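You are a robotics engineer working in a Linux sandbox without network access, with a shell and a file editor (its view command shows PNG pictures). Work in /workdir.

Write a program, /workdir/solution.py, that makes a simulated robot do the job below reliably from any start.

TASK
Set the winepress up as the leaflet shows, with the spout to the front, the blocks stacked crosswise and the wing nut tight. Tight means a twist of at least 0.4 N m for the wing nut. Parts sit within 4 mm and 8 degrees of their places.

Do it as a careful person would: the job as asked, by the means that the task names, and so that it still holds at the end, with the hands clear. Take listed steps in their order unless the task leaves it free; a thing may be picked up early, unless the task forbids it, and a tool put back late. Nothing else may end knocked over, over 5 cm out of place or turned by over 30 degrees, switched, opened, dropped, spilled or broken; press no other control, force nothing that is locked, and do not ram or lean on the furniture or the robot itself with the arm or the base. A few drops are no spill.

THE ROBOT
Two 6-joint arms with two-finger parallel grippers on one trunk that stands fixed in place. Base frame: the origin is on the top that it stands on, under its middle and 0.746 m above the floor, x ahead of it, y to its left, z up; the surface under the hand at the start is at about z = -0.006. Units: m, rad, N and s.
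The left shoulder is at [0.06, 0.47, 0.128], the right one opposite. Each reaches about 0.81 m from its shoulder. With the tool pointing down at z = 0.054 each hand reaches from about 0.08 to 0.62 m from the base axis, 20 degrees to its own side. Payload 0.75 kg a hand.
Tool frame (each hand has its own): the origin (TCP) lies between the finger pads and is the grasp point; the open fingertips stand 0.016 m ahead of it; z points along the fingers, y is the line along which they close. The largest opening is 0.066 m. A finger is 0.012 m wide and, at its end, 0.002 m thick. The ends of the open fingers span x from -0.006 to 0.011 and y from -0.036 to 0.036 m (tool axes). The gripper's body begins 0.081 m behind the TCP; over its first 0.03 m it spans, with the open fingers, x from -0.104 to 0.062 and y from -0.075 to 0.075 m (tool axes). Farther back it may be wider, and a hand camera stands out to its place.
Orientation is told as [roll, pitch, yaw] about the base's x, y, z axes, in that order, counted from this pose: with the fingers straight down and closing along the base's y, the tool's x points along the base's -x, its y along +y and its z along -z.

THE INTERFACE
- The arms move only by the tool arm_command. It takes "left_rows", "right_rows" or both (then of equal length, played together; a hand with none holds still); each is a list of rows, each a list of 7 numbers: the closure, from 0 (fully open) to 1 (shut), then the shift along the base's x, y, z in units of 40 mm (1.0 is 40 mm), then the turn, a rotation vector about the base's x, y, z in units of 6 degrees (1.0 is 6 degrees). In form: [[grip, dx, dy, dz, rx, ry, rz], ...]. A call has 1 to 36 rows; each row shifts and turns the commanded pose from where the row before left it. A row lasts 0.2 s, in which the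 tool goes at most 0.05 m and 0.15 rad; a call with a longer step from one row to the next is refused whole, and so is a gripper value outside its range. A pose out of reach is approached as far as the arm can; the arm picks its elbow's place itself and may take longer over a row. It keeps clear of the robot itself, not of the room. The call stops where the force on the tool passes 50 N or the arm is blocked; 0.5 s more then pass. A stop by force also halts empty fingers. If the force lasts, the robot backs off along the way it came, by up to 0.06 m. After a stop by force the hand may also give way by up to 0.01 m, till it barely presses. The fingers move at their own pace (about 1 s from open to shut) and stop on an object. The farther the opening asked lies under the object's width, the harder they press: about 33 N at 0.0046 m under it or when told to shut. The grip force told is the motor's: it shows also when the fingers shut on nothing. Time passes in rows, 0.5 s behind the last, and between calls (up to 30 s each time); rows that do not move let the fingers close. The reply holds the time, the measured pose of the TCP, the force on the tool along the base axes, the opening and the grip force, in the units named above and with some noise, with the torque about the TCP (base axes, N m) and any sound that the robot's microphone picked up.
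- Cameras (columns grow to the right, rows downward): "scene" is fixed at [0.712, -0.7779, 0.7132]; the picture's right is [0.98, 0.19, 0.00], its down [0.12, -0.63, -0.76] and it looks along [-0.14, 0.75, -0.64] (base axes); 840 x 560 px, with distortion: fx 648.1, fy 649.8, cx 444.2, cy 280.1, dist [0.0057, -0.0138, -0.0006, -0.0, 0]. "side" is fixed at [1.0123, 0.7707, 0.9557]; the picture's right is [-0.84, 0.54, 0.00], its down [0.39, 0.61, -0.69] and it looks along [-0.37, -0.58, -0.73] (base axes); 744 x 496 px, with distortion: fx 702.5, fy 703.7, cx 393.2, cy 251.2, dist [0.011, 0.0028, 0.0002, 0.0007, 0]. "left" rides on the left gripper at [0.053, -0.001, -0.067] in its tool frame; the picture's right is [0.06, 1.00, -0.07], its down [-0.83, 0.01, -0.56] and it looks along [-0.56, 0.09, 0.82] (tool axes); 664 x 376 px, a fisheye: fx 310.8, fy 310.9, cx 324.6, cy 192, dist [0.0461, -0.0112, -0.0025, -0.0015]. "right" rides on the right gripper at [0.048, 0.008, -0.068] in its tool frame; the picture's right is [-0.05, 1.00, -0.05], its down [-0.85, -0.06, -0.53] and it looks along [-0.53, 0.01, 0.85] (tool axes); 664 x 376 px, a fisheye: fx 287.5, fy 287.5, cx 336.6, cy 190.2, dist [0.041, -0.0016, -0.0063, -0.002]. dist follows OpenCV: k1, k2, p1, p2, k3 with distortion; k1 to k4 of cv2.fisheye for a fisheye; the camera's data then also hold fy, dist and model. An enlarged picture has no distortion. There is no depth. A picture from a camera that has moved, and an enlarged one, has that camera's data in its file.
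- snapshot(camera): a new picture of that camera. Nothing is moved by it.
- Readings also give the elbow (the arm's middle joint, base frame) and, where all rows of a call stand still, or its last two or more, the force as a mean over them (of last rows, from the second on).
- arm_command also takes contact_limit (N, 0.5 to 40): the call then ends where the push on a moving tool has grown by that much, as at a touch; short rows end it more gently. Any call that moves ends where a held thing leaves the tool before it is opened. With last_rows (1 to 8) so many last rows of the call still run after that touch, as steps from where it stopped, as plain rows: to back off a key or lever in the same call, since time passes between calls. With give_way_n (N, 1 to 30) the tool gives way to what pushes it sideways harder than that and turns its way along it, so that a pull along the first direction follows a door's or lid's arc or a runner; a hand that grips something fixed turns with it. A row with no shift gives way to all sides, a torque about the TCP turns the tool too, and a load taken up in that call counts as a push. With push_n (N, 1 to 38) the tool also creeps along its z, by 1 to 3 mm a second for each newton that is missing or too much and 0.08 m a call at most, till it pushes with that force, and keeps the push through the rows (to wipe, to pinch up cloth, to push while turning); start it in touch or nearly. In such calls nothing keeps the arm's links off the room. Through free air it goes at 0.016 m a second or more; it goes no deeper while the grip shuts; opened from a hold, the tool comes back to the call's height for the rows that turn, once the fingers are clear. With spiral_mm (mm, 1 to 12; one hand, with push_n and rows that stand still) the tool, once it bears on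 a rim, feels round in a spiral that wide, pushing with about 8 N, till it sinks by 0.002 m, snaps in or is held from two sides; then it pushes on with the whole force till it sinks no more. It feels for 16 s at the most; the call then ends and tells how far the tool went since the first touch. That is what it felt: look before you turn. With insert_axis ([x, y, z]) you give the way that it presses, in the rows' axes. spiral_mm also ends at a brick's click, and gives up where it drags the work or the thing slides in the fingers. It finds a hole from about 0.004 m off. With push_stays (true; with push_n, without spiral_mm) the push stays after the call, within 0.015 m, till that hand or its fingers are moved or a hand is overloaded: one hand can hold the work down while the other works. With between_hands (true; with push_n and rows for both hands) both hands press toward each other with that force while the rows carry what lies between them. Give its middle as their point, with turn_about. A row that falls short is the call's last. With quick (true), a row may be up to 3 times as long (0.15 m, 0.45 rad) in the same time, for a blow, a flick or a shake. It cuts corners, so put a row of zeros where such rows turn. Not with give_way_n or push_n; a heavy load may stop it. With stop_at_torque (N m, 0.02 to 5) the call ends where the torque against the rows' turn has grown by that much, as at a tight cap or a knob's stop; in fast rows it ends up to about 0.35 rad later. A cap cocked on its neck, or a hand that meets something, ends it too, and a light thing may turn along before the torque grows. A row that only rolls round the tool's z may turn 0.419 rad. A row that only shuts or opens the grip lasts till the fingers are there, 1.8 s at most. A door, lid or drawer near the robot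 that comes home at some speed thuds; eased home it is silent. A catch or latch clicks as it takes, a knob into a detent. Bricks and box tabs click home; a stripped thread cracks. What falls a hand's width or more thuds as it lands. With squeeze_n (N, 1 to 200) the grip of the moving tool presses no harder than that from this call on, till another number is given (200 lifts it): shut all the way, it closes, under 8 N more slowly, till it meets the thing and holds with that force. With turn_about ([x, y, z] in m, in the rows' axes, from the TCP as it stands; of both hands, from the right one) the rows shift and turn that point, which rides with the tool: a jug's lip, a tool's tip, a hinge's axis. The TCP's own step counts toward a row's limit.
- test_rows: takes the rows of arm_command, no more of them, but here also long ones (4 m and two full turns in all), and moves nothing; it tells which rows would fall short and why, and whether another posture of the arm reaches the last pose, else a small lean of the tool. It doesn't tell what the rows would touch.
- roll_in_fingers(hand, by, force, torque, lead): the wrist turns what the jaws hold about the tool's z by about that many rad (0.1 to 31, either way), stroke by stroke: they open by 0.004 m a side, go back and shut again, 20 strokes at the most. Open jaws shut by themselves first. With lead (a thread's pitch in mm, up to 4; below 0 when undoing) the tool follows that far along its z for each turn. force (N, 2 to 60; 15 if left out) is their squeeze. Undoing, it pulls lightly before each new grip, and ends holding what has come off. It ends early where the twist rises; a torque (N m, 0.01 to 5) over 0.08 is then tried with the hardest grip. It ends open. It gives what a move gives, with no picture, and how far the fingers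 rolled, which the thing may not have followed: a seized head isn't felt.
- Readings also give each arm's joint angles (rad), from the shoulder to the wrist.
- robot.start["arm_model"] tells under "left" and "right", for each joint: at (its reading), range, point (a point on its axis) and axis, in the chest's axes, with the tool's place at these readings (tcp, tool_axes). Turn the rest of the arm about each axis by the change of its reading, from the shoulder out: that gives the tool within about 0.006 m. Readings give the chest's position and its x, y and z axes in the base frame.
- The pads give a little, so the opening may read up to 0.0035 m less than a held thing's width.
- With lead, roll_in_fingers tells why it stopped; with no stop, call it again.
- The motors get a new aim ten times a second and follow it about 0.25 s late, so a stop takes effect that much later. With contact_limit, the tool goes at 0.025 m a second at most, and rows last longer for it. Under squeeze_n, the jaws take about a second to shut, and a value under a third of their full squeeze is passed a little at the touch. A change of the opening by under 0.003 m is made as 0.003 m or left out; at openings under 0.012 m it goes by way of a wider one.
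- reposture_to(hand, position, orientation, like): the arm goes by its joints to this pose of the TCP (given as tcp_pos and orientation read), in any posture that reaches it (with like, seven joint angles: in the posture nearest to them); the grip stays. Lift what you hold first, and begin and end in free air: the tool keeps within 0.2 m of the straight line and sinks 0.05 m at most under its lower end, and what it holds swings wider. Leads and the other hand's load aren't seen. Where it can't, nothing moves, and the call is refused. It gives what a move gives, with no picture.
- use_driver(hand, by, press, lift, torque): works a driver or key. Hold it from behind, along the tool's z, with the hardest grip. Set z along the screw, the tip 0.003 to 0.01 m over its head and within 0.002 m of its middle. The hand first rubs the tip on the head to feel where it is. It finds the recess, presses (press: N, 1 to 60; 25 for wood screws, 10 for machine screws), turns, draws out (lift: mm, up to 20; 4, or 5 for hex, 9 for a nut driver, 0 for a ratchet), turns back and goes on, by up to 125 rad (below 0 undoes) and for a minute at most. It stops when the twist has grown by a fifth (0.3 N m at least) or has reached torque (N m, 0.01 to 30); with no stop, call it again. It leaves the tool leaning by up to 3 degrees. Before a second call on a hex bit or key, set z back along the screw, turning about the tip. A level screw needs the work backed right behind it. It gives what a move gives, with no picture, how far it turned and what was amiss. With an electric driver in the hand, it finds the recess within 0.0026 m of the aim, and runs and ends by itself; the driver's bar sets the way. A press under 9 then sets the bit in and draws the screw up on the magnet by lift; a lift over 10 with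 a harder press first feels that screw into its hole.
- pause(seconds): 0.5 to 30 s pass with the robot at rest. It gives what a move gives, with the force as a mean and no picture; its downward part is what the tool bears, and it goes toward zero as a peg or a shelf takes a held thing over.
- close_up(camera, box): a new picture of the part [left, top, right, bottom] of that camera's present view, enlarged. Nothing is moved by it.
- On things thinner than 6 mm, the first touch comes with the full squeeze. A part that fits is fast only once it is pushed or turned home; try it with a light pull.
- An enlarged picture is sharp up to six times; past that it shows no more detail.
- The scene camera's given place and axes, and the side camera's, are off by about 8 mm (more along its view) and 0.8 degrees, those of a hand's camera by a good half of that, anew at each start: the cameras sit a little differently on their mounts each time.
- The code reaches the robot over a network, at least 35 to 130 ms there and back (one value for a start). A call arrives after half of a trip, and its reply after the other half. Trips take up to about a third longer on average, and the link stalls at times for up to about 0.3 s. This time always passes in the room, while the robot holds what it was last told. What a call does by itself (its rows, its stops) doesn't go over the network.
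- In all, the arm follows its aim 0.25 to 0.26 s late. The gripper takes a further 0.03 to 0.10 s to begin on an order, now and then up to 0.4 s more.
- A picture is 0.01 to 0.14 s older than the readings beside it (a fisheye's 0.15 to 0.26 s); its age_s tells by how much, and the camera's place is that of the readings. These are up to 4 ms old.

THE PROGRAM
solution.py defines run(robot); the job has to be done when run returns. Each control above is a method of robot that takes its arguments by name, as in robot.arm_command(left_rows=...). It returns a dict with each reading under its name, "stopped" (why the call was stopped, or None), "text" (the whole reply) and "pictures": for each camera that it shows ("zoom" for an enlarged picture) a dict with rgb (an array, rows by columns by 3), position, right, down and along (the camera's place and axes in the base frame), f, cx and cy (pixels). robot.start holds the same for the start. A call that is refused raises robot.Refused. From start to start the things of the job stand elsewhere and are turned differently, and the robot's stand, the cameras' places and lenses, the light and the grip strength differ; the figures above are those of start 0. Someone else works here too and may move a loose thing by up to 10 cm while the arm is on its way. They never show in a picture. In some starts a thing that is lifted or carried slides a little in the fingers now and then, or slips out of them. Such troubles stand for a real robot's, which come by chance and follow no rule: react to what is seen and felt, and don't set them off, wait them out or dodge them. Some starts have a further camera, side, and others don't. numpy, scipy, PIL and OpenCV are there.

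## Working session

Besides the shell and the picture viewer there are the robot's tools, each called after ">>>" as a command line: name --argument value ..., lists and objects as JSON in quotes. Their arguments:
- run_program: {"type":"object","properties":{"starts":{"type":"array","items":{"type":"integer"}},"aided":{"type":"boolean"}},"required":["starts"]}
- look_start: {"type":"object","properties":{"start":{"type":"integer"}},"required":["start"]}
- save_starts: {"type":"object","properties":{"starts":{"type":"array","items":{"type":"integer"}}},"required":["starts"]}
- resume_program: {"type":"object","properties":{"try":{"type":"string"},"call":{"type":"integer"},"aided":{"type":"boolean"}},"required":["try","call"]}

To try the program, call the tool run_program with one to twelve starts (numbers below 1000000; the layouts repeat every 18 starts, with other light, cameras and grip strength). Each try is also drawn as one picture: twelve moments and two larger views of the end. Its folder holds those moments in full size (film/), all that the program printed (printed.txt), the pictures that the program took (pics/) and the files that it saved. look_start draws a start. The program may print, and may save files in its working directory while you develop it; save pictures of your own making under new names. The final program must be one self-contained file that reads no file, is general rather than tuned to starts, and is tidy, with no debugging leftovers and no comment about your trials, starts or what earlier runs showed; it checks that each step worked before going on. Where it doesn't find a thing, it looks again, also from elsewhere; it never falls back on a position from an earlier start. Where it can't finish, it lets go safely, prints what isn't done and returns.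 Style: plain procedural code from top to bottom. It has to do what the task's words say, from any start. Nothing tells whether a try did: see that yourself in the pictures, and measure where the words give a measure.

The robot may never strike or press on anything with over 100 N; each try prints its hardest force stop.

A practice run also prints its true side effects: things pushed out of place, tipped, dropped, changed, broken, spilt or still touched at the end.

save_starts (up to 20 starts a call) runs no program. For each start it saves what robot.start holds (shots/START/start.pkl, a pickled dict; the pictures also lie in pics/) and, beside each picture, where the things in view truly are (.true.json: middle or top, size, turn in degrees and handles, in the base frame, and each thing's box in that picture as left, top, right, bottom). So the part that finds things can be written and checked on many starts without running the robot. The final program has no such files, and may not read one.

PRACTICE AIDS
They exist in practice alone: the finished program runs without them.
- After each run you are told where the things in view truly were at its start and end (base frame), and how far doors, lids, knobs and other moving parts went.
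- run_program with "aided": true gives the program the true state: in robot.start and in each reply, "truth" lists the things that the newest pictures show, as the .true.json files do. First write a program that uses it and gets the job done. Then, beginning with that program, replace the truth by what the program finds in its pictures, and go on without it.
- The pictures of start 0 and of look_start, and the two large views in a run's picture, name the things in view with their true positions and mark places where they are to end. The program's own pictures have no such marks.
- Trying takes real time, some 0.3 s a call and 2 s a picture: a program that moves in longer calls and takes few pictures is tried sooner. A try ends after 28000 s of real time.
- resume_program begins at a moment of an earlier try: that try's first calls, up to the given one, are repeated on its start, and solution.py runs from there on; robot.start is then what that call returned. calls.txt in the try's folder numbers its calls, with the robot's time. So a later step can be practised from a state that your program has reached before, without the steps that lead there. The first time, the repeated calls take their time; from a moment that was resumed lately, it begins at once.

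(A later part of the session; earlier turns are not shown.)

```bash
cd /workdir && cat src/e_motion.py && cat dev/fake.py
```

```text
# ---------------------------------------------------------------- moving an arm

STIFFNESS = np.array([200, 137, 310, 80, 130, 40])
TORQUE_NOISE = np.array([0.8, 0.8, 0.5, 0.1, 0.1, 0.1])
PAD = np.array([0.003, 0, 0.009])
FULL_OPENING = 0.066


def send(hand, steps):
    """Plays shifts and turns with the present closure. One that is too long for a row is split up."""
    rows = []
    for step in steps:
        count = int(max(norm(step[:3]) / 0.046, norm(step[3:]) / 0.14)) + 1
        rows += [[state["closure"][hand], *map(float, step / count / np.repeat([0.04, 6 * DEG], 3))]] * count
    for first in range(0, len(rows), 36):
        note(state["robot"].arm_command(**{f"{hand}_rows": rows[first:first + 36]}))
        if state["reply"]["stopped"]:
            raise Trouble(f"the {hand} arm stopped: {state['reply']['stopped']}")


def open_to(hand, opening):
    closure = float(np.clip(1 - opening / FULL_OPENING, 0, 1))
    if abs(closure - state["closure"][hand]) > 0.02:
        state["closure"][hand] = closure
        send(hand, np.zeros((3, 6)))


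def weight(hand):
    """Force and torque about the TCP from what the hand holds."""
    name = held(hand)
    if name is None:
        return np.zeros(6)
    force = -9.81 * state["mass"][kind(name)] * Z
    return np.r_[force, np.cross(place(name)[:3, 3] - tool(hand)[:3, 3], force)]


def torque_bounds(hand, joints):
    """The motor torques at which the joints begin to turn backward and forward."""
    pose, lifting = links(hand, joints)[2], -jacobian(hand, joints).T @ weight(hand)
    reach = norm((apply(pose, -HAND_LENGTH * Z) - SHOULDER[hand])[:2])
    middle = np.array([0, 0.34 - 2.7 * reach, -0.2, 0, 0, 0]) + lifting
    width = np.array([0.45, 0.45 + 5.3 * reach, 1.7, 0.1, 0.35, 0.08]) + 0.2 * np.abs(lifting)
    return np.array([middle - width, middle + width])


def motor_torques(hand):
    """What the motors spend now. The robot tells the part that goes into friction as a force at the wrist."""
    force = np.array(state["reply"].get(f"{hand}_mean force", reading(hand, "ft_force")))
    torque = reading(hand, "torque") - np.cross(HAND_LENGTH * read_pose(hand)[:3, 2], force - weight(hand)[:3])
    return -jacobian(hand, read_joints(hand)).T @ np.r_[force, torque]


def check_reach(hand, within):
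    if not np.all(within):
        raise Trouble(f"out of the {hand} arm's reach")


def drive(hand, path):
    """Follows joint angles, a row each. The aim leads every joint by what it takes to overcome its friction."""
    check_reach(hand, np.isfinite(path))
    last, torque = read_joints(hand), motor_torques(hand)
    surprise = torque - (state["aim"].get(hand, last) - last) * STIFFNESS
    lead, senses = torque - 0.65 * np.clip(surprise, -TORQUE_NOISE, TORQUE_NOISE), np.zeros(6)
    aims = [last + lead / STIFFNESS]
    for joints in path:
        backward, forward = torque_bounds(hand, joints)
        moving = np.abs(joints - last) > 0.0012
        senses = np.where(moving, np.sign(joints - last), senses)
        lead = np.select([senses < 0, senses > 0], [backward, forward], np.clip(lead, backward, forward))
        if len(aims) == 1:
            aims.append(last + lead / STIFFNESS)
        last = np.where(moving, joints, last)
        aims.append(joints + lead / STIFFNESS)
    state["aim"][hand] = aims[-1]
    poses = links(hand, np.array(aims + aims[-1:] * 2))[2]
    send(hand, [difference(b, a) for a, b in zip(poses, poses[1:])])


def weigh(hand):
    """Learns the mass of a part from the torque with which the shoulder has just lifted it."""
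    what, lever = kind(held(hand)), norm((place(held(hand))[:3, 3] - SHOULDER[hand])[:2])
    more = (torque_bounds(hand, read_joints(hand))[0] - motor_torques(hand))[1] / (11.8 * lever)
    state["mass"][what] = np.clip(state["mass"][what] + more / (1 + (0.2 / MASS[what]) ** 2), 0.5 * MASS[what], 1.4 * MASS[what])


def glide(hand, pose, stride=0.012):
    """Goes to a pose so that the tool, or the part that it holds, moves in a straight line."""
    pivot = state["belief"].get(held(hand), frame())
    step = difference(pose @ pivot, tool(hand) @ pivot)
    count = int(max(norm(step[:3]) / stride, norm(step[3:]) / (5 * stride))) + 1
    path = joints_for(hand, nudged(tool(hand) @ pivot, step * np.arange(1, count + 1)[:, None] / count) @ inverse(pivot))
    within = np.isfinite(strain(path, spare=0))
    check_reach(hand, within[within.argmax():].all() and np.abs(np.diff([read_joints(hand), *path], axis=0)).max() < 0.7)
    drive(hand, path)


def settle(hand, pose, level=0.0009, height=0.0015):
    """Glides to a pose and corrects a few times, until the readings are within these bounds of it."""
    for count in range(5):
        miss = difference(pose, tool(hand))
        if norm(miss[:2]) < level and abs(miss[2]) < height and norm(miss[3:]) < 0.012:
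            return
        if count > 1 and norm(miss[:3]) > 0.011:
            raise Trouble(f"something is in the {hand} hand's way")
        glide(hand, pose)


# ---------------------------------------------------------------- keeping clear

LOWEST = np.array([-2.5, -1.2, 0.8, -2.9, 0.12, -2.95])
HIGHEST = np.array([2.5, 1.19, 2.8, 2.9, 1.97, 2.95])
BERTH = 0.03
TIP_POINTS = SHAPES["finger+"]["points"][SHAPES["finger+"]["sharp"]]


def strain(joints, spare=1.0):
    """A cost that grows toward the joints' limits, the stretched elbow and the straight wrist, and is infinite at them."""
    room = np.minimum(joints - LOWEST, HIGHEST - joints) - spare * np.array([0.1, 0.03, 0.13, 0.15, 0.12, 0.15])
    cost = (np.maximum(1 - room / [0.3, 0.15, 0.25, 0.8, 0.25, 0.5], 0) ** 2) @ [1, 1, 2, 1, 1, 1]
    return np.where((room > 0).all(-1), cost, np.inf)


def skin(name):
    return SHAPES[kind(name)]["skin"] * factors(name)


def middle_of(name):
    return apply(place(name), skin(name).mean(0))


def from_spindle(name):
    return norm((middle_of(name) - place("stand")[:3, 3])[:2])


def obstacles(*without):
    return cKDTree(np.vstack([-Z] + [apply(place(name), skin(name)) for name in known(THINGS[1:]) if name not in without]))


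def over_board(points, border=0.0):
    return (np.abs(apply(inverse(place("board")), points)[..., :2]) < factors("board")[:2] * BOARD_SIZE / 2 - border).all(-1)


def clearance(points, tree, horizon):
    ground = place("board")[2, 3] - 0.0115 * ~over_board(points, -0.005) if known(["board"]) else 0.02
    return np.minimum(tree.query(points, distance_upper_bound=horizon)[0], points[..., 2] - ground)


def room(hand, joints, opening, tree, horizon, load=np.zeros((0, 3))):
    """For each posture, how far the points of the fingertips and the load, and the arm's balls, are from other things."""
    centres, radii = body(hand, joints, opening)
    tips = TIP_POINTS + Y * opening / 2
    balls = np.zeros(centres.shape[:2])
    for group in (radii < 0.02, radii >= 0.02):
        balls[:, group] = clearance(centres[:, group], tree, 1.45 * radii[group].max() + horizon) - radii[group]
    return clearance(apply(tool(hand, joints), np.concatenate([tips, tips * [1, -1, 1], load])), tree, horizon), balls, radii


def crowding(hand, joints, opening, tree):
    """For each posture a cost that is 0 with room to spare and passes 1 about where the arm touches something."""
    tips, balls, radii = room(hand, joints, opening, tree, 0.004)
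    return 0.5 * (np.maximum(1 - tips / 0.004, 0) ** 2).sum(1) + 2 * (np.maximum(1 - balls / (0.45 * radii), 0) ** 2).sum(1)


def least_room(hand, joints, opening, tree):
    name = held(hand)
    load = apply(state["belief"][name], skin(name)[:400]) if name else np.zeros((0, 3))
    return np.hstack(room(hand, joints, opening, tree, BERTH, load)[:2]).min(1, initial=BERTH)


def arms_apart(hand, joints, other_joints):
    """The least distance between one arm in any of these postures and the other arm."""
    (mine, my_radii), (its, its_radii) = body(hand, joints, FULL_OPENING), body(other(hand), other_joints, FULL_OPENING)
    return np.nanmin(norm(mine[:, :, None] - its) - my_radii[:, None] - its_radii, initial=1.0)


def lifted(hand, pose, height):
    """The pose raised, and drawn toward the shoulder as far as it takes to keep the wrist within reach."""
    wrist = apply(pose, -HAND_LENGTH * Z) - SHOULDER[hand]
    reach = max(norm(wrist), 0.555)
    excess = max(norm(wrist[:2]) - np.sqrt(max(reach ** 2 - (wrist[2] + height) ** 2, 0.02)), 0)
    return frame(-excess * unit(wrist * [1, 1, 0])) @ raised(pose, height)


def eased(hand, pose):
    """The pose tilted outward by a few degrees if that keeps the elbow from stretching."""
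    angles = np.arange(0, 11, 2) * DEG
    poses = nudged(pose, angles[:, None] * np.r_[0, 0, 0, unit(np.cross(pose[:3, 3] - SHOULDER[hand], Z))])
    return poses[(strain(joints_for(hand, poses), 0.2) + 25 * angles).argmin()]


def route(hand, corners, stride):
    """Joint angles through these corners, in steps that move the tool by about a stride."""
    check_reach(hand, np.isfinite(corners))
    path = []
    for start, end in zip(corners, corners[1:]):
        poses = links(hand, np.linspace(start, end, 6))[2]
        steps = np.array([difference(b, a) for a, b in zip(poses, poses[1:])])
        count = int(np.ceil(max(norm(steps[:, :3]).sum(), norm(steps[:, 3:]).sum() / 4, np.abs(end - start).max() / 5) / stride - 0.05))
        path += list(np.linspace(start, end, count + 1)[1:])
    return np.array(path or [corners[-1]])


def exits(hand, joints, tree):
    """Ways out from a posture as lists of postures: upward by some heights, also after a step into the roomiest direction."""
    pose, firsts, ways = tool(hand, joints), [[joints]], []
    for step in ((0.035, 0.035), (0.05, 0.01), (0.085, 0.01)):
        steps = swept(step, np.arange(12) * np.pi / 6 + heading(pose))
        paths = [joints_for(hand, frame(steps * part) @ pose) for part in (0.25, 0.5, 0.75, 1)]
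        usable = np.isfinite(strain(np.array(paths), spare=0)).all(0)
        if usable.any():
            free = sum(np.sqrt(np.maximum(least_room(hand, path[usable], reading(hand, "finger_gap"), tree), 0)) for path in paths)
            firsts.append([joints, paths[-1][usable][(free - 0.003 * strain(paths[-1][usable], spare=0)).argmax()]])
    for first in firsts:
        ups = [joints_for(hand, lifted(hand, tool(hand, first[-1]), height)) for height in (0.04, 0.1, 0.16, 0.22, 0.28)]
        ways += [first] + [first + [up] for up in ups if np.isfinite(strain(up, spare=0))]
    return ways


def travel(hand, pose):
    """Goes to a pose by a short way that keeps the arm and its load clear."""
    start, end, tree = read_joints(hand), joints_for(hand, pose), obstacles(held(hand))
    check_reach(hand, np.isfinite(strain(end, spare=0)))
    ends = np.array([start, end])
    free_at_ends = least_room(hand, ends, reading(hand, "finger_gap"), tree)

    def length(way):
        return norm(np.diff(tool(hand, np.array(way))[:, :3, 3], axis=0)).sum()

    def risk(way):
        path = route(hand, way, 0.012)
        from_ends = norm(tool(hand, path)[:, None, :3, 3] - tool(hand, ends)[:, :3, 3])
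        wanted = (free_at_ends + from_ends / 3).min(1, initial=BERTH)
        free = least_room(hand, path, reading(hand, "finger_gap"), tree)
        blocked = (free < np.minimum(wanted - 0.006, 0.004)).any() or arms_apart(hand, path[2::3], read_joints(other(hand))) < 0.025
        return np.inf if blocked else (np.maximum(wanted - free, 0) ** 3).sum() / 0.02 ** 3

    outs, ins = [[(risk(way), way) for way in exits(hand, joints, tree)] for joints in ends]
    ways = [(a + b + length(out + back[::-1]), out, back) for a, out in outs for b, back in ins]
    best = (np.inf, None)
    for least, out, back in sorted(ways, key=lambda way: way[0]):
        if least < best[0]:
            best = min(best, (least + risk([out[-1], back[-1]]), out + back[::-1]), key=lambda way: way[0])
    if best[1] is None:
        raise Trouble(f"no free way for the {hand} arm")
    drive(hand, route(hand, best[1], 0.018 if held(hand) else 0.028))


# fake.py N...: runs the whole program with perfect arms and sight (planning and control flow only)
exec(open('dev/off.py').read())
class Refused(Exception): pass
def setq(h,q):
    p=links(h,q)[2]; r={k:v for k,v in state['reply'].items() if k not in HANDS}
    state['reply']=dict(r,**{f'{h}_tcp_pos':p[:3,3],f'{h}_orientation':Rotation.from_matrix((p@FINGERS_DOWN)[:3,:3]).as_euler('xyz'),f'{h}_joint angles':np.insert(q*JOINT_SIGNS[h],2,0)})
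def drive(h,path): assert np.isfinite(np.array(path)).all(),'nan path'; setq(h,np.array(path[-1])); N[0]+=1
def send(h,steps):
    state['reply']=dict(state['reply'],**{f'{h}_finger_gap':max((1-state['closure'][h])*.066,WIDTHS[kind(G[0])][0]*scale()-.001 if G[0] else 0)})
_grasp=grasp; G=[None]; N=[0]; OUT=[]
def grasp(n,h,g):
    G[0]=n; OUT.append(f"{'>' if carrier(n) else n[:2]}{h[0].upper()}{np.degrees(np.arccos(min(1,-g[2,2]))):.0f}")
    q=joints_for(h,np.array([place(n)@g,backed_off(place(n)@g)])); 
    for k in known(THINGS[1:]):
        if k!=n:
            c,r=body(h,q,opening_for(n)); d=(cKDTree(apply(place(k),skin(k))).query(c)[0]-r).min()
            if d<.006 and n not in stack(): OUT.append(f'<{k[:2]}{"*"*(k in stack())}{d*1e3:.0f}>')
    try: _grasp(n,h,g)
    finally: G[0]=None
_put_down=put_down
def put_down(*a): OUT.append('~'); _put_down(*a)
_best=best_plan
def best_plan(*a):
    r=_best(*a)
    if r[0]>4: OUT.append('(%.1f)'%r[0])
    return r
def picture(c,*a): return dict(camera=c,reply=state['reply'])
def learn(v,*a):
    m=dict.fromkeys(known(THINGS[2:]),.7); state['matches'].update(m); return m
def fit(*a): pass
def jumped(*a): return {}
def best_turned(n,p,v,*a):
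    if n!='nut' or n in stack(): return p
    OUT.append('point'); h=min(HANDS,key=lambda h:norm(p[:3,3]-SHOULDER[h])); return p@about(Z,bearing(h,p[:3,3])-heading(p))
def prepared(*a): pass
def weigh(h): pass
def paleness(v): return [2,1,1]
def find_things(*a):
    state['belief']['size'][0]=s
    for k in THINGS[2:]:
        if not known([k]): assume(k,best_turned(k,T[k][0],0) if state['pushes'] else T[k][0],[.001]*6)
def find_board(v): assume('board',T['board'][0],[.001]*6)
def find_leaflet(v): assume('leaflet',T['leaflet'][0],[.001]*6)
TW=[0]
def motor_torques(h): return np.r_[0,0,0,0,0,.08+max(0,-(difference(place('nut'),place('plate'))[2]-.023*scale())/PITCH/DEG*.012)]
def fake(n):
    global T,s
    st,T,s=start_of(n); t=time.time(); OUT.clear(); N[0]=TW[0]=0
    run(types.SimpleNamespace(start=st,Refused=Refused)); _print(n,*OUT,N[0],'moves %.0fs'%(time.time()-t),flush=True)
_print=print
def print(a): OUT.append('OK' if 'is set up' in a else '['+a+']')
exec(open(os.environ['PATCH']).read() if 'PATCH' in os.environ else '')
if __name__=='__main__':
    for n in sys.argv[1:]: fake(int(n))
```

```bash
cd /workdir && cat src/z_run.py && cat dev/off.py && cat dev/e16.py && cat dev/resume.py && cat build.py
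```

```text
# ---------------------------------------------------------------- the job

# For each round of looking: how far ahead and how far to its own side each hand goes.
OVERVIEWS = (((0.39, 0.17), (0.39, 0.42)), ((0.42, 0.29), (0.41, 0.54)), ((0.31, 0.13), (0.33, 0.35)))
JOB = {"pan": "the pan", "basket": "the basket", "moon": "the half moons", "lower": "the lower blocks",
       "upper": "the upper blocks", "plate": "the plate", "nut": "the wing nut"}


def overviews(spots):
    """Pictures of the board from above, taken by the free hands."""
    views = []
    for hand in HANDS:
        for ahead, aside in spots:
            pose = frame((ahead, np.sign(SHOULDER[hand][1]) * aside, 0.28)) @ pointing(0, 4 * DEG)
            joints = joints_for(hand, pose)
            if not held(hand) and np.isfinite(strain(joints, 0)) and arms_apart(hand, joints[None], read_joints(other(hand))) > 0.05:
                travel(hand, pose)
                open_to(hand, FULL_OPENING)
                views.append(picture(hand))
    return views


def find_things(near, far):
    """Finds what is missing. The things that show best from far serve to tell where the near pictures were taken."""
    present, first = state["reply"], not known(["stand"])
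    for what in ("stand", "basket", "pan", "block") if first else ():
        discover(what, far, 0.55)
    for view in near:
        note(view["reply"])
        learn(view)
    for name in known(PARTS) if first else ():
        del state["belief"][name]
    for what in SEARCHES:
        discover(what, near + far, SURE_MATCH)
    note(present)


def survey():
    """Looks over the table, from other places each round, until all things are found."""
    for spots in OVERVIEWS:
        if len(known()) == len(THINGS):
            return
        near = overviews(spots)
        far = list(filter(None, [picture("scene", np.array([0.5, aside, 0.02]), 0.22) for aside in (-0.3, 0, 0.3)]))
        find_things(near, far)
        if known(["stand"]) and len(known(THINGS[:2])) < 2:
            views = [picture("scene")] + near
            for hand in HANDS:
                stand_by(hand, [tool(other(hand))])
                views.append(picture(hand))
            present = state["reply"]
            find_board(views[1:] + far)
            find_leaflet(views)
            note(present)
    for name in THINGS[2::-1]:
        if not known([name]):
            raise Trouble(f"the {name} is not to be found")


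def find_front():
    """Turns the stand's axes so that the FRONT label lies along -y. Where two gaps have no label, it is in the third."""
    seen = [np.full(3, np.nan)]
    for swing in (0, 15, 30):
        for hand in HANDS:
            stand_by(hand, [tool(other(hand))], swing * DEG)
        views = filter(None, [picture(camera, middle_of("stand"), 0.12) for camera in (*HANDS, "scene")])
        views = [view for view in views if learn(view).get("stand", 0) >= GOOD_MATCH]
        check_places(HANDS[0])
        check_turn("stand", views)
        seen += [paleness(view) for view in views]
        pale = np.ma.median(np.ma.masked_invalid(seen), 0).filled(1.35)
        if pale.max() - np.median(pale) > 0.12:
            state["belief"]["stand"] = place("stand") @ about(Z, pale.argmax() * 120 * DEG)
            return
    raise Trouble("the stand's front does not show")


def let_fall(name):
    """Supposes that a part which has left the fingers lies on whatever was below it."""
    hand_over(name, None)
    tree = obstacles(name, "stand")
    while clearance(apply(place(name), skin(name)), tree, 0.003).min() > 0.0015:
        state["belief"][name] = raised(place(name), -0.0015)
    loosen([name], JUMP, middle_of(name))


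def recover():
    """After a mishap: shuns the last grip, frees the hands, and finds what is no longer where it was."""
    state["tried"] += state["tried"][-1:]
    for hand in HANDS:
        name = held(hand)
        if name and holds(hand, name):
            continue
        if name:
            let_fall(name)
        if state["closure"][hand] == 1:
            open_to(hand, reading(hand, "finger_gap") + 0.012)
        if least_room(hand, read_joints(hand)[None], FULL_OPENING, obstacles())[0] < 0.006:
            back_off(hand)
        if name and not sees(name, hand, other(hand), "scene"):
            del state["belief"][name]
    survey()
    if state["seats"] and "nut" not in stack():
        unseat(misplaced())


def attempt(step, *arguments):
    """Does a step. After a mishap it puts things in order and tries again, a few times."""
    for count in range(10):
        try:
            if count:
                recover()
            return step(*arguments)
        except (Trouble, state["robot"].Refused) as trouble:
            reason = str(trouble)
            print(f"Mishap: {reason}.")
    raise Trouble(reason)


def withdraw():
    for name in known([held(hand) for hand in HANDS]):
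        move_aside(name, place("stand")[:3, 3])
    for hand in HANDS if known(["stand"]) else ():
        stand_by(hand, [tool(other(hand))])


def left_undone(torque):
    """What is not as the leaflet shows."""
    if state["seats"]:
        for name in misplaced():
            del state["seats"][name]
    return [f"{what} in place" for step, what in JOB.items() if vacant(step)] + ([] if torque > TIGHT else ["the wing nut tight"])


def run(robot):
    begin(robot)
    for hand in HANDS:
        fit(prepared(state["lenses"][hand], hand), fingers(hand))
    torque = 0.0
    try:
        attempt(survey)
        attempt(slide_between_arms)
        attempt(find_front)
        for step, what in JOB.items():
            attempt(fill, step)
            if vacant(step):
                raise Trouble(f"{what} will not sit right")
        torque = attempt(tighten)
    except Trouble as trouble:
        print(f"Giving up: {trouble}.")
    try:
        attempt(withdraw)
    except Trouble as trouble:
        print(f"The hands are not clear: {trouble}.")
    undone = left_undone(torque)
    print(f"Not done: {', '.join(undone)}." if undone else f"The winepress is set up, and its wing nut took {torque:.2f} N m.")
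import os,sys,json,pickle,glob,time,types
os.system('python3 /workdir/build.py')
exec(compile(open('/workdir/dev/sol.py').read(),'/workdir/dev/sol.py','exec')); exec(compile(open('/workdir/dev/tools.py').read(),'/workdir/dev/tools.py','exec'))
np.set_printoptions(precision=2,suppress=True,linewidth=220)
def start_of(n):
    st=pickle.load(open(f'/workdir/shots/{n}/start.pkl','rb')); T=[]
    for f in glob.glob(f'/workdir/shots/{n}/pics/*.true.json'):
        for t in json.load(open(f))['things']:
            if not any(t['centre']==u['centre'] for u in T): T.append(t)
    begin(types.SimpleNamespace(start=st)); return (st,*true_poses(T))
def fmt(m): return ' '.join(f"{k.replace(' ','')}:{v:.2f}" for k,v in m.items())
def restore(run,name):
    d=glob.glob(f'/workdir/runs/{run}')[0]; name=f'p{name:04d}' if isinstance(name,int) else name
    st=pickle.load(open(d+'/start.pkl','rb')); begin(types.SimpleNamespace(start=st)); D=pickle.load(open(f'{d}/{name}.pkl','rb')); state.update(D['state']); state['truth']=D['truth']
    if 'view' in D: return prepared(dict(D['view'],rgb=cv2.imread(f'{d}/{name}.png')[...,::-1].copy()),D['view']['camera'])
def drives(run):
    f=open(f'/workdir/runs/{run}/drives.pkl','rb'); L=[]
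    while True:
        try: L.append(pickle.load(f))
        except EOFError: return L
def rows(run):
    f=open(f'/workdir/runs/{run}/rows.pkl','rb'); L=[]
    while True:
        try: L.append(pickle.load(f))
        except EOFError: return L
def _run(robot):
    begin(robot); t=attempt(tighten); attempt(withdraw); print(t,left_undone(t))
# resume.py RUN DUMP [extra.py ...]: builds solution.py that goes on from a dumped state
import sys,pickle,zlib,base64,os,numpy as np
run,name=sys.argv[1:3]
D=pickle.load(open(f'/workdir/runs/{run}/{name}.pkl','rb')); st=pickle.load(open(f'/workdir/runs/{run}/start.pkl','rb'))
lenses={c:{k:(np.zeros(v.shape,np.uint8) if k=='rgb' else v) for k,v in p.items()} for c,p in st['pictures'].items()}
call=D.get('call') or int(name[1:]); st=dict(st,pictures=lenses)
blob=base64.b85encode(zlib.compress(pickle.dumps((D['state'],st,call,D['truth']))))
open('/workdir/tmp/resume_tail.py','w').write(f'''
import zlib,base64
_S,_ST,_C,_T=pickle.loads(zlib.decompress(base64.b85decode({blob!r})))
_begin=begin
def begin(robot):
    now=robot.start; robot.start=_ST; _begin(robot); state.update(_S); state['reply']=now; CALLS[0]=_C; TRUTH[0]=_T; S0[0]=scale(); pickle.dump(_ST,open('start.pkl','wb'))
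def find_front(): pass
''')
os.system('python3 /workdir/build.py dev/tools.py dev/hooks.py tmp/resume_tail.py '+' '.join(sys.argv[3:])); print('resume at call',call)
import sys,glob
code=''.join(open(f).read() for f in sorted(glob.glob('/workdir/src/*.py')))
open('/workdir/dev/sol.py','w').write(code)
if len(sys.argv)>1:
    open('/workdir/solution.py','w').write(code+''.join('\n'+(open(a).read() if a.endswith('.py') else a+'\n') for a in sys.argv[1:] if a!='final'))
```

```bash
cd /workdir && export OMP_NUM_THREADS=1 OPENBLAS_NUM_THREADS=1 && cat > tmp/p_tb.py <<'E'
import traceback
_cr=check_reach
def check_reach(h,w):
    if not np.all(w):
        _print('REACH',[ (f.name,f.lineno) for f in traceback.extract_stack()[-6:-1]], place('nut')[:3,3].round(3), reach_to(h,0))
    _cr(h,w)
E
PATCH=tmp/p_tb.py timeout 560 python3 dev/fake.py 16
```

```text
REACH [('attempt', 2073), ('tighten', 1949), ('spin', 1907), ('crank', 1837), ('glide', 817)] [ 0.46 -0.05  0.19] 0.5800211727896246
REACH [('attempt', 2073), ('tighten', 1949), ('spin', 1907), ('crank', 1837), ('glide', 817)] [ 0.46 -0.05  0.19] 0.5800211727896246
REACH [('attempt', 2073), ('tighten', 1949), ('spin', 1907), ('crank', 1837), ('glide', 817)] [ 0.46 -0.05  0.19] 0.5800211727896246
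REACH [('attempt', 2073), ('tighten', 1949), ('spin', 1907), ('crank', 1837), ('glide', 817)] [ 0.46 -0.05  0.19] 0.5800211727896246
REACH [('attempt', 2073), ('tighten', 1949), ('spin', 1907), ('crank', 1837), ('glide', 817)] [ 0.46 -0.05  0.19] 0.5800211727896246
REACH [('attempt', 2073), ('tighten', 1949), ('spin', 1907), ('crank', 1837), ('glide', 817)] [ 0.46 -0.05  0.19] 0.5800211727896246
REACH [('attempt', 2073), ('tighten', 1949), ('spin', 1907), ('crank', 1837), ('glide', 817)] [ 0.46 -0.05  0.19] 0.5800211727896246
REACH [('attempt', 2073), ('tighten', 1949), ('spin', 1907), ('crank', 1837), ('glide', 817)] [ 0.46 -0.05  0.19] 0.5800211727896246
REACH [('attempt', 2073), ('tighten', 1949), ('spin', 1907), ('crank', 1837), ('glide', 817)] [ 0.46 -0.05  0.19] 0.5800211727896246
REACH [('attempt', 2073), ('tighten', 1949), ('spin', 1907), ('crank', 1837), ('glide', 817)] [ 0.46 -0.05  0.19] 0.5800211727896246
16 (12.7) blL52 <bl4> ~ (5.2) stR52 paR37 (4.9) baL52 (4.0) >R52 moR52 <nu5> (6.2) moR27 (6.2) ~ moR45 >L52 (7.3) blL30 (4.9) ~ blL52 blL45 >R45 blL61 blL52 >R45 plL61 nuR37 [Mishap: out of the right arm's reach.] [Mishap: out of the right arm's reach.] [Mishap: out of the right arm's reach.] [Mishap: out of the right arm's reach.] [Mishap: out of the right arm's reach.] [Mishap: out of the right arm's reach.] [Mishap: out of the right arm's reach.] [Mishap: out of the right arm's reach.] [Mishap: out of the right arm's reach.] [Mishap: out of the right arm's reach.] [Giving up: out of the right arm's reach.] [Not done: the wing nut tight.] 223 moves 91s
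```

```bash
cd /workdir && grep -n -A14 "^def back_off\|^def backed_off\|^def stand_by\|^def pointing\|^def bearing" src/*.py | cut -d- -f3- | head -90
```

```text
src/b_shapes.py:89:def pointing(azimuth, tilt):
    """The tool's turn with the fingers tilted from straight down toward an azimuth and closing level."""
    return about(Z, azimuth) @ about(Y, -np.asarray(tilt)) @ FINGERS_DOWN


src/b_shapes.py:94:def bearing(hand, place):
    return np.arctan2(place[1] - SHOULDER[hand][1], place[0] - SHOULDER[hand][0])


# ---------------------------------------------------------------- what is believed

ENTRIES = (*THINGS, "scene", "side", "size", *[f"{what} {hand}" for hand in HANDS for what in ("camera", "joints", "base", "sway")])
SWAY = np.array([0.002] * 3 + [0.009] * 3)
SLID = np.array([1, 1, 0, 0, 0, 15])
state = {}


class Trouble(Exception):
    """A step that did not work out."""


src/f_plan.py:51:def backed_off(pose):
    """From where a hand looks at its grip before it takes it, and where it goes after letting go."""
    return raised(pose, 0.025) @ frame(Z * -0.045)


def poised(pose):
    """From where a hand has its last look, just short of its grip."""
    return raised(pose, 0.016) @ frame(Z * -0.01)


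def overload(joints, mass):
    """A cost that grows as lifting this mass takes the shoulder to the end of its strength."""
    upper, fore, pose = links("left", joints)
    elbow, wrist, tcp = [norm((at - upper)[..., :2, 3]) for at in (fore, fore @ frame(X * FOREARM), pose)]
    return np.fmax((7 * elbow + 15 * wrist + (4 + 11.8 * mass) * tcp - 15) / 0.4, 0) ** 2

src/g_skills.py:95:def stand_by(hand, busy_poses, swing=0.0):
    """Parks a hand where its camera watches the stand, out of the way of these poses of the other hand."""
    centre, busy = place("stand")[:3, 3], joints_for(other(hand), np.array(busy_poses))
    azimuth = bearing(hand, centre) - swing * np.sign(SHOULDER[hand][1])
    for distance, tilt in ((0.22, 32), (0.28, 35), (0.34, 35), (0.40, 20)):
        pose = frame(centre + 0.29 * Z) @ about(Z, azimuth) @ frame(-distance * X) @ pointing(0, tilt * DEG)
        if np.isfinite(strain(joints_for(hand, pose), 0)) and arms_apart(other(hand), busy, joints_for(hand, pose)) > 0.07:
            break
    open_to(hand, FULL_OPENING)
    if norm(difference(pose, tool(hand))) > 0.04:
        travel(hand, pose)
        learn(picture(hand))


# ---------------------------------------------------------------- handling a part

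src/g_skills.py:152:def back_off(hand):
    """Draws the fingers away, as far as the arm's reach allows."""
    poses = nudged(tool(hand), np.array([[1], [0.7], [0.4]]) * difference(backed_off(tool(hand)), tool(hand)))
    glide(hand, poses[np.isfinite(strain(joints_for(hand, poses), spare=0)).argmax()])


def release(hand, name):
    """Takes the strain off the arm, opens the fingers just enough and draws them away."""
    drive(hand, [read_joints(hand)])
    open_to(hand, opening_for(name))
    back_off(hand)


def pick(name, hand, grip):
    """Takes a part with this grip, from where it lies or from the other hand."""
```

```bash
cd /workdir && export OMP_NUM_THREADS=1 OPENBLAS_NUM_THREADS=1 && cat > tmp/p_tb.py <<'E'
import traceback
_crank=crank
def crank(h,stance,angles):
    q=joints_for(h,cranking(stance,angles,0.028)[0])
    far=stance[0]
    _print('CRANK tilt',np.degrees(stance[1:]),'angles',np.degrees(angles[[0,-1]]-far),'q',q,'now',read_joints(h))
    _crank(h,stance,angles)
_attempt=attempt
def attempt(step,*a):
    if step.__name__=='tighten':
        pickle.dump({k:v for k,v in state.items() if k!='robot'},open('tmp/st16.pkl','wb'))
        return step()
    return _attempt(step,*a)
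E
PATCH=tmp/p_tb.py timeout 560 python3 dev/fake.py 16
```

```text
CRANK tilt [28.  8.] angles [210.05  17.  ] q [ 0.78  0.47  0.84  0.02  1.46 -0.03] now [0.82 0.43 0.88 0.   1.38 0.  ]
CRANK tilt [28.  8.] angles [222.  17.] q [ 0.77  0.47  0.84  0.02  1.44 -0.05] now [ 0.87  0.42  0.87 -0.03  1.27  0.05]
CRANK tilt [28.  8.] angles [222.  17.] q [ 0.77  0.47  0.85  0.02  1.44 -0.05] now [ 0.87  0.42  0.87 -0.03  1.27  0.05]
CRANK tilt [28.  8.] angles [222.  17.] q [ 0.77  0.47  0.85  0.02  1.43 -0.05] now [ 0.87  0.42  0.87 -0.03  1.27  0.05]
CRANK tilt [28.  8.] angles [222.  17.] q [ 0.77  0.47  0.86  0.02  1.43 -0.05] now [ 0.87  0.42  0.88 -0.03  1.26  0.05]
CRANK tilt [28.  8.] angles [222.  17.] q [ 0.77  0.47  0.86  0.02  1.43 -0.05] now [ 0.87  0.42  0.88 -0.03  1.26  0.05]
CRANK tilt [28.  8.] angles [222.  17.] q [ 0.77  0.47  0.87  0.02  1.42 -0.05] now [ 0.87  0.42  0.89 -0.03  1.25  0.05]
CRANK tilt [28.  8.] angles [222.  17.] q [ 0.77  0.47  0.87  0.02  1.42 -0.05] now [ 0.87  0.41  0.89 -0.03  1.25  0.05]
CRANK tilt [26.  8.] angles [222.  17.] q [ 0.77  0.5   0.8   0.02  1.49 -0.04] now [ 0.87  0.41  0.9  -0.03  1.25  0.05]
16 (12.7) blL52 <bl4> ~ (5.2) stR52 paR37 (4.9) baL52 (4.0) >R52 moR52 <nu5> (6.2) moR27 (6.2) ~ moR45 >L52 (7.3) blL30 (4.9) ~ blL52 blL45 >R45 blL61 blL52 >R45 plL61 nuR37 [Giving up: out of the right arm's reach.] [Not done: the wing nut tight.] 214 moves 87s
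```

```bash
cd /workdir && export OMP_NUM_THREADS=1 OPENBLAS_NUM_THREADS=1 && python3 - <<'E'
import re
p='src/h_nut.py'; s=open(p).read()
s=s.replace("FORK, OVER_WINGS, PLAY = 0.06, 0.06, 20 * DEG","HOP, FORK, OVER_WINGS, PLAY = 0.028, 0.06, 0.06, 20 * DEG")
s=s.replace("glide(hand, cranking(stance, angles, 0.028)[0])","glide(hand, cranking(stance, angles, HOP)[0])")
s=s.replace("cranking(stance, angles, 0.01)), 0.7)","cranking(stance, angles, HOP)), 0.3)")
open(p,'w').write(s)
E
grep -n "\"stand\"\|\"nut\"" src/b_shapes.py | head; (timeout 560 python3 dev/fake.py 16 1 2 4 5 > tmp/f1.txt 2>&1 &) ; timeout 560 python3 dev/fake.py 6 7 8 9 10 > tmp/f2.txt 2>&1; sleep 5; cat tmp/f1.txt tmp/f2.txt
```

```text
22:    "stand": shape(lathe([(0, 25), (59.3, 25), (59.3, 33.3), (5.8, 33.3), (5.8, 210), (3.5, 214.2), (0, 214.2)]),
32:    "nut": shape(lathe([(5.9, 0.5), (14.7, 0.5), (14.7, 22.2), (5.9, 22.2)]), fin(WING, 9.3, 0), fin(WING, 9.3, 180)),
41:PARTS = ("pan", "basket", *LOOSE_FITS, "plate", "nut")
42:THINGS = ("board", "leaflet", "stand", *PARTS)
43:MASS = {"pan": 0.14, "basket": 0.6, "moon": 0.04, "block": 0.02, "plate": 0.2, "nut": 0.1, "stand": 0.0}
178:    return ["stand", *state["seats"]]
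16 (12.7) blL52 <bl4> ~ (5.2) stR52 paR37 (4.9) baL52 (4.0) >R52 moR52 <nu5> (6.2) moR27 (6.2) ~ moR45 >L52 (7.3) blL30 (4.9) ~ blL52 blL45 >R45 blL61 blL52 >R45 plL61 nuR37 OK 296 moves 96s
1 stL52 paR45 >L45 baL45 moR27 ~ moR45 moR45 >L45 blL30 blL52 blL52 blL52 plL52 (11.2) point nuR45 OK 244 moves 74s
2 stL52 paR45 baL45 moR27 ~ moR45 moR52 blL52 blL52 blL52 blL52 >R52 plL37 nuR61 OK 236 moves 86s
4 stL52 paR45 baL45 moR45 >L45 (6.2) moR15 (6.2) ~ moR45 >L45 blL27 blL37 blL27 blL52 plL52 nuR52 OK 246 moves 64s
6 stL52 paR45 baL45 moR61 moR45 blL27 blL37 blL52 blL52 >R52 plL45 (4.6) point nuR52 OK 250 moves 60s
7 (4.7) (19.7) (4.7) blL52 >R52 ~ stR52 paR45 baL45 moR45 moR53 blL27 blL37 blL52 blR52 plL37 nuR52 OK 239 moves 89s
8 stL52 paR45 baL45 moR45 (4.7) moR29 (4.1) ~ moL45 (5.9) blL30 ~ blL27 blL30 (4.5) blL15 ~ blL52 blL52 plL45 nuR52 OK 263 moves 98s
9 stR52 paR37 <mo6> baL52 moR38 moR27 blL37 blL45 (5.9) blL15 (5.9) ~ blL52 >R45 blL52 >R45 plL52 nuR45 OK 244 moves 84s
10 stL52 paR45 >L45 baL45 (6.5) moR20 (4.2) ~ moR61 (4.5) moR46 >L45 blL27 blL37 blL45 blL52 plL52 nuR61 OK 259 moves 59s
```

```bash
cd /workdir && export OMP_NUM_THREADS=1 OPENBLAS_NUM_THREADS=1 && cat tmp/f1.txt | tail -1; python3 dev/resume.py 047_start1819 step_tighten dev/e16.py && python3 -c "import ast;ast.parse(open('solution.py').read())"; (timeout 1500 python3 dev/fake.py 11 13 14 15 17 > tmp/f3.txt 2>&1 &)
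```

```text
4 stL52 paR45 baL45 moR45 >L45 (6.2) moR15 (6.2) ~ moR45 >L45 blL27 blL37 blL27 blL52 plL52 nuR52 OK 246 moves 64s
resume at call 782
```

>>> resume_program --try "047_start1819" --call 782 --aided true

```text
start 1819: the program ran to its end; ended at 1767 s after 301 calls; force stops 0; side effects: none; picture: runs/049_start1819/film.png
truly, at the start (base frame, m): winepress stand middle [0.458, 0.004, 0.111], turned 95.0 degrees; juice pan middle [0.473, -0.166, 0.023], turned -61.0 degrees; pulp basket middle [0.432, 0.199, 0.046], turned -62.0 degrees; half moon board middle [0.449, -0.406, 0.019], turned -4.0 degrees; half moon board middle [0.533, -0.329, 0.024], turned 44.0 degrees; press block middle [0.576, 0.19, 0.02], turned -166.0 degrees; press block middle [0.548, 0.223, 0.02], turned 14.0 degrees; press block middle [0.538, 0.297, 0.02], turned 13.0 degrees; press block middle [0.555, 0.365, 0.02], turned 23.0 degrees; pressure plate middle [0.379, 0.353, 0.021], turned 72.0 degrees; wing nut middle [0.6, -0.121, 0.026], turned 135.0 degrees; winepress leaflet middle [0.21, -0.077, 0.132], turned 98.0 degrees; winepress work board middle [0.505, 0.026, 0.005], turned 93.0 degrees
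truly, at the end (base frame, m): winepress stand middle [0.466, 0.035, 0.111], turned 68.0 degrees; juice pan middle [0.494, 0.024, 0.055], turned 68.0 degrees; pulp basket middle [0.483, 0.028, 0.081], turned -112.0 degrees; half moon board middle [0.492, 0.05, 0.114], turned 68.0 degrees; half moon board middle [0.474, 0.006, 0.113], turned -112.0 degrees; press block middle [0.465, 0.036, 0.137], turned 65.0 degrees; press block middle [0.503, 0.021, 0.137], turned -113.0 degrees; press block middle [0.49, 0.047, 0.156], turned -24.0 degrees; press block middle [0.475, 0.009, 0.156], turned -24.0 degrees; pressure plate middle [0.481, 0.028, 0.176], turned -47.0 degrees; wing nut middle [0.483, 0.029, 0.203], turned -10.0 degrees; winepress leaflet middle [0.21, -0.077, 0.132], turned 98.0 degrees; winepress work board middle [0.506, 0.026, 0.005], turned 93.0 degrees
0.45024556926476383 []
```

```bash
cd /workdir && grep -n "WIND" -B12 -A6 dev/hooks.py | head -60; grep WIND runs/049_start1819/log.txt; cat tmp/f3.txt
```

```text
84-        if ms:
85-            m=min(ms,key=lambda m:norm(middle_of(k)-apply(T[m][0],mid))); d=(middle_of(k)-apply(T[m][0],mid)-st)*1e3
86-            y=wrapped(heading(place(k))-heading(T[m][0]),({'board':180,'leaflet':360}.get(k) or SEARCHES[kind(k)][0])*DEG)/DEG
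87-            if norm(d)>6 or abs(y)>4: o.append(f'{k} {d.round()} y{y:.0f}')
88-    log('SURVEY missing',[k for k in THINGS if not known([k])],'s %.3f/%.3f'%(scale(),s),(st*1e3).round(),'front %.0f'%(wrapped(heading(place('stand'))-heading(T['stand'][0]))/DEG),*o,'wall %.0f'%(time.time()-T0))
89-wrap('picture',lambda v,*a:SEEN.extend(TRUTH[0] or []))
90-for _n in ('survey','find_front','slide_between_arms'): wrap(_n,_things)
91-wrap('recover',before=lambda:(log('RECOVER'),dump('recover%d'%CALLS[0],call=CALLS[0])))
92-_loosen=loosen
93-def _st(): return [(t['centre'][:2],t['yaw'],t['tilt']) for t in TRUTH[0] or [] if t['name']=='winepress stand']
94-NT=[0]
95-def _nt(t): a=t[NT[0] if NT[0]<len(t) else 0:]; NT[0]=len(t); return a
96:for _n in ('wind','spin'): wrap(_n,lambda r,h:log('WIND',h,' '.join('%.0f'%(x*100) for x in r or [0]),int(r is not None),'gap %.1f'%((difference(place('nut'),place('plate'))[2]-.023*scale())*1e3),'yaw %.0f'%(heading(place('nut'))/DEG),tyaw('wing nut'),_st(),stack_truth()))
97-SB=[0]
98-wrap('slide_stand',lambda r,s:log('SLID',s*1e3,'went',mm(difference(place('stand'),SB[0])).round(),'reach',[round(float(reach_to(h,0)),3) for h in HANDS],_st()),before=lambda s:SB.__setitem__(0,place('stand')))
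99-wrap('misplaced',lambda r:log('MISPLACED',r,stack_truth()))
c800 t1308 WIND left 0 0 gap 9.5 yaw -37 [(0.212, 143.0, 0)] [([0.447, 0.014], 95.0, 0)] pa(-1,-1 y-0) ba(-1,-1 y180) mo(-2,-1 y180) mo(-1,-1 y-0) bl(0,-22 y-179) bl(-1,19 y1) bl(-21,-1 y-89) bl(20,0 y-89) pl(-1,1 y-112) nu(-1,-0 y48)
c807 t1324 WIND left 0 0 gap 8.7 yaw 142 [(0.212, -37.0, 0)] [([0.447, 0.014], 95.0, 0)] pa(-1,-1 y-0) ba(-1,-1 y180) mo(-2,-1 y180) mo(-1,-1 y-0) bl(0,-22 y-179) bl(-1,19 y1) bl(-21,-1 y-89) bl(20,0 y-89) pl(-1,1 y-112) nu(-1,-0 y-132)
c816 t1342 WIND left 0 0 gap 7.9 yaw -34 [(0.211, 146.0, 0)] [([0.447, 0.014], 95.0, 0)] pa(-1,-1 y-0) ba(-1,-1 y180) mo(-2,-1 y180) mo(-1,-1 y-0) bl(0,-22 y-179) bl(-1,19 y1) bl(-21,-1 y-89) bl(20,0 y-89) pl(-1,1 y-112) nu(-1,-0 y51)
c824 t1360 WIND left 0 0 gap 7.0 yaw 142 [(0.21, -37.0, 0)] [([0.447, 0.014], 95.0, 0)] pa(-1,-1 y-0) ba(-1,-1 y180) mo(-2,-1 y180) mo(-1,-1 y-0) bl(0,-22 y-179) bl(-1,19 y1) bl(-21,-1 y-89) bl(20,0 y-89) pl(-1,1 y-112) nu(-1,-0 y-132)
c833 t1378 WIND left 0 0 gap 6.2 yaw -37 [(0.209, 144.0, 0)] [([0.447, 0.014], 95.0, 0)] pa(-1,-1 y-0) ba(-1,-1 y180) mo(-2,-1 y180) mo(-1,-1 y-0) bl(0,-22 y-179) bl(-1,19 y1) bl(-21,-1 y-89) bl(20,0 y-89) pl(-2,0 y-112) nu(-1,-0 y49)
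c840 t1394 WIND left 0 0 gap 5.4 yaw 140 [(0.208, -40.0, 0)] [([0.448, 0.014], 95.0, 0)] pa(-1,0 y-0) ba(-1,-0 y180) mo(-2,0 y180) mo(-1,-0 y-0) bl(1,-21 y-179) bl(-1,20 y1) bl(-21,-0 y-89) bl(20,1 y-89) pl(-1,1 y-112) nu(-0,1 y-135)
c849 t1413 WIND left 0 0 gap 4.6 yaw -41 [(0.208, 139.0, 0)] [([0.448, 0.014], 95.0, 0)] pa(-1,0 y-0) ba(-1,-0 y180) mo(-2,0 y180) mo(-1,-0 y-0) bl(1,-21 y-179) bl(-1,20 y1) bl(-21,-0 y-89) bl(20,1 y-89) pl(-1,1 y-112) nu(-0,1 y44)
c857 t1430 WIND left 0 0 gap 3.8 yaw 140 [(0.207, -40.0, 0)] [([0.448, 0.014], 95.0, 0)] pa(-1,0 y-0) ba(-1,-0 y180) mo(-2,0 y180) mo(-1,-0 y-0) bl(1,-21 y-179) bl(-1,20 y1) bl(-21,-0 y-89) bl(20,1 y-89) pl(-1,1 y-112) nu(-0,1 y-135)
c865 t1447 WIND left 0 0 gap 3.0 yaw -42 [(0.206, 138.0, 0)] [([0.448, 0.014], 95.0, 0)] pa(-1,0 y-0) ba(-1,-0 y180) mo(-2,-1 y180) mo(-1,-0 y-0) bl(1,-21 y-179) bl(-1,20 y1) bl(-21,-0 y-89) bl(20,1 y-89) pl(-1,1 y-112) nu(-0,1 y43)
c873 t1464 WIND left 0 0 gap 2.2 yaw 138 [(0.205, -42.0, 0)] [([0.448, 0.014], 95.0, 0)] pa(-1,0 y-0) ba(-1,-1 y180) mo(-2,-1 y180) mo(-1,-0 y-0) bl(1,-21 y-179) bl(-1,20 y1) bl(-21,-0 y-89) bl(20,1 y-89) pl(-1,1 y-112) nu(-0,1 y-137)
c881 t1482 WIND left 0 0 gap 1.4 yaw -38 [(0.205, 142.0, 0)] [([0.448, 0.014], 95.0, 0)] pa(-1,0 y-0) ba(-1,-1 y180) mo(-2,-1 y180) mo(-1,-0 y-0) bl(1,-21 y-179) bl(-1,20 y1) bl(-21,-0 y-89) bl(20,1 y-89) pl(-1,1 y-112) nu(-0,1 y47)
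c888 t1498 WIND left 0 0 gap 0.6 yaw 138 [(0.204, -42.0, 0)] [([0.448, 0.014], 95.0, 0)] pa(-1,0 y-0) ba(-1,-1 y180) mo(-2,-1 y180) mo(-1,-0 y-0) bl(1,-21 y-179) bl(-1,20 y1) bl(-21,-0 y-89) bl(20,1 y-89) pl(-1,1 y-112) nu(-0,1 y-137)
c908 t1528 WIND left -10 -6 5 -8 -5 -6 -6 -10 -9 -1 1 gap 0.5 yaw 94 [(0.204, -86.0, 0)] [([0.448, 0.014], 95.0, 0)] pa(-1,0 y-0) ba(-1,-1 y180) mo(-2,-1 y180) mo(-1,-0 y-0) bl(1,-21 y-179) bl(-1,20 y1) bl(-21,-1 y-89) bl(20,1 y-89) pl(-1,1 y-112) nu(-0,1 y179)
c927 t1561 WIND left -4 -0 -2 -9 -0 -2 -4 -9 -5 3 1 gap 0.3 yaw 46 [(0.203, -134.0, 0)] [([0.448, 0.014], 95.0, 0)] pa(-1,0 y-0) ba(-1,-1 y180) mo(-2,-1 y180) mo(-1,-1 y-0) bl(1,-21 y-179) bl(-1,20 y1) bl(-21,-1 y-89) bl(20,1 y-90) pl(-1,1 y-112) nu(-1,-0 y131)
c949 t1594 WIND left -2 -5 -5 -2 7 -5 -3 2 -11 -11 1 gap 0.0 yaw -4 [(0.203, 176.0, 0)] [([0.448, 0.014], 95.0, 0)] pa(-1,0 y-0) ba(-1,-1 y180) mo(-2,-1 y180) mo(-1,-0 y-0) bl(1,-21 y-179) bl(-1,20 y1) bl(-21,-1 y-89) bl(20,1 y-90) pl(-1,1 y-112) nu(-1,-0 y81)
c971 t1626 WIND left -2 -1 -4 0 2 -8 -3 -1 -3 -8 1 gap -0.2 yaw -53 [(0.203, 127.0, 0)] [([0.448, 0.014], 95.0, 0)] pa(-1,0 y-0) ba(-1,-1 y180) mo(-2,-1 y180) mo(-1,-1 y-0) bl(1,-21 y-179) bl(-1,20 y1) bl(-21,-1 y-89) bl(20,1 y-90) pl(-1,1 y-112) nu(-1,-0 y32)
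c991 t1660 WIND left -4 -7 -8 -2 -4 -2 -4 -3 -1 -2 1 gap -0.4 yaw -102 [(0.203, 78.0, 0)] [([0.448, 0.014], 95.0, 0)] pa(-1,0 y-0) ba(-1,-1 y180) mo(-2,-1 y180) mo(-1,-1 y-0) bl(1,-21 y-179) bl(-1,19 y-0) bl(-21,-1 y-89) bl(20,1 y-90) pl(-1,1 y-112) nu(-1,-0 y-17)
c1025 t1701 WIND left -3 1 9 19 18 38 7 15 18 21 1 gap -0.4 yaw -145 [(0.203, 35.0, 0)] [([0.456, 0.019], 88.0, 0)] pa(0,-1 y-0) ba(-0,-1 y-180) mo(-1,-2 y-180) mo(-0,-1 y-0) bl(0,-22 y-180) bl(-0,19 y-0) bl(-21,-1 y-90) bl(20,1 y-90) pl(-1,1 y-113) nu(-0,-0 y-53)
c1056 t1736 WIND left 23 29 29 40 43 45 63 1 gap -0.6 yaw -176 [(0.203, 3.0, 0)] [([0.461, 0.025], 79.0, 0)] pa(0,-0 y-1) ba(-0,-1 y179) mo(-1,-1 y179) mo(-0,-1 y-1) bl(1,-22 y179) bl(1,19 y-3) bl(-21,-0 y-92) bl(20,-1 y-92) pl(-1,1 y-115) nu(0,-0 y-76)
c1075 t1758 WIND left 10 34 33 29 1 gap -0.5 yaw 171 [(0.203, -10.0, 0)] [([0.466, 0.035], 68.0, 0)] pa(0,0 y-0) ba(-0,-0 y180) mo(-1,-0 y180) mo(1,-0 y-0) bl(1,-22 y179) bl(1,19 y-3) bl(-21,-0 y-92) bl(20,0 y-92) pl(-1,1 y-115) nu(1,0 y-78)
11 stL52 paR45 baL45 (5.4) moR48 >L45 moR45 >L45 blL30 <ba*5> blL52 blL52 blL52 plL37 nuR45 OK 248 moves 49s
13 (16.8) (13.2) stL52 paR45 >L45 baL45 moR53 moR53 (12.4) blL29 <pa*4> blL27 blL52 (7.0) blL15 (6.2) ~ blL52 >R61 plL52 nuR61 OK 244 moves 93s
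14 stR52 paR45 baL45 moR45 moR45 blL52 blL52 blL52 (5.3) blL0 (4.9) ~ blL61 plL37 nuR45 OK 229 moves 73s
15 stL52 paR45 >L45 baL45 moR45 >L45 (6.1) moR27 (6.0) ~ moR45 >L45 moL45 (4.7) blL15 (4.0) ~ blL52 blL27 blL52 blL52 plL37 (inf) point (4.9) nuR45 OK 276 moves 80s
17 stL52 paR45 baL45 moR53 >L45 (5.5) moR48 (4.2) >L45 blL37 blL52 blL37 blL52 plL37 nuR52 OK 254 moves 43s
```

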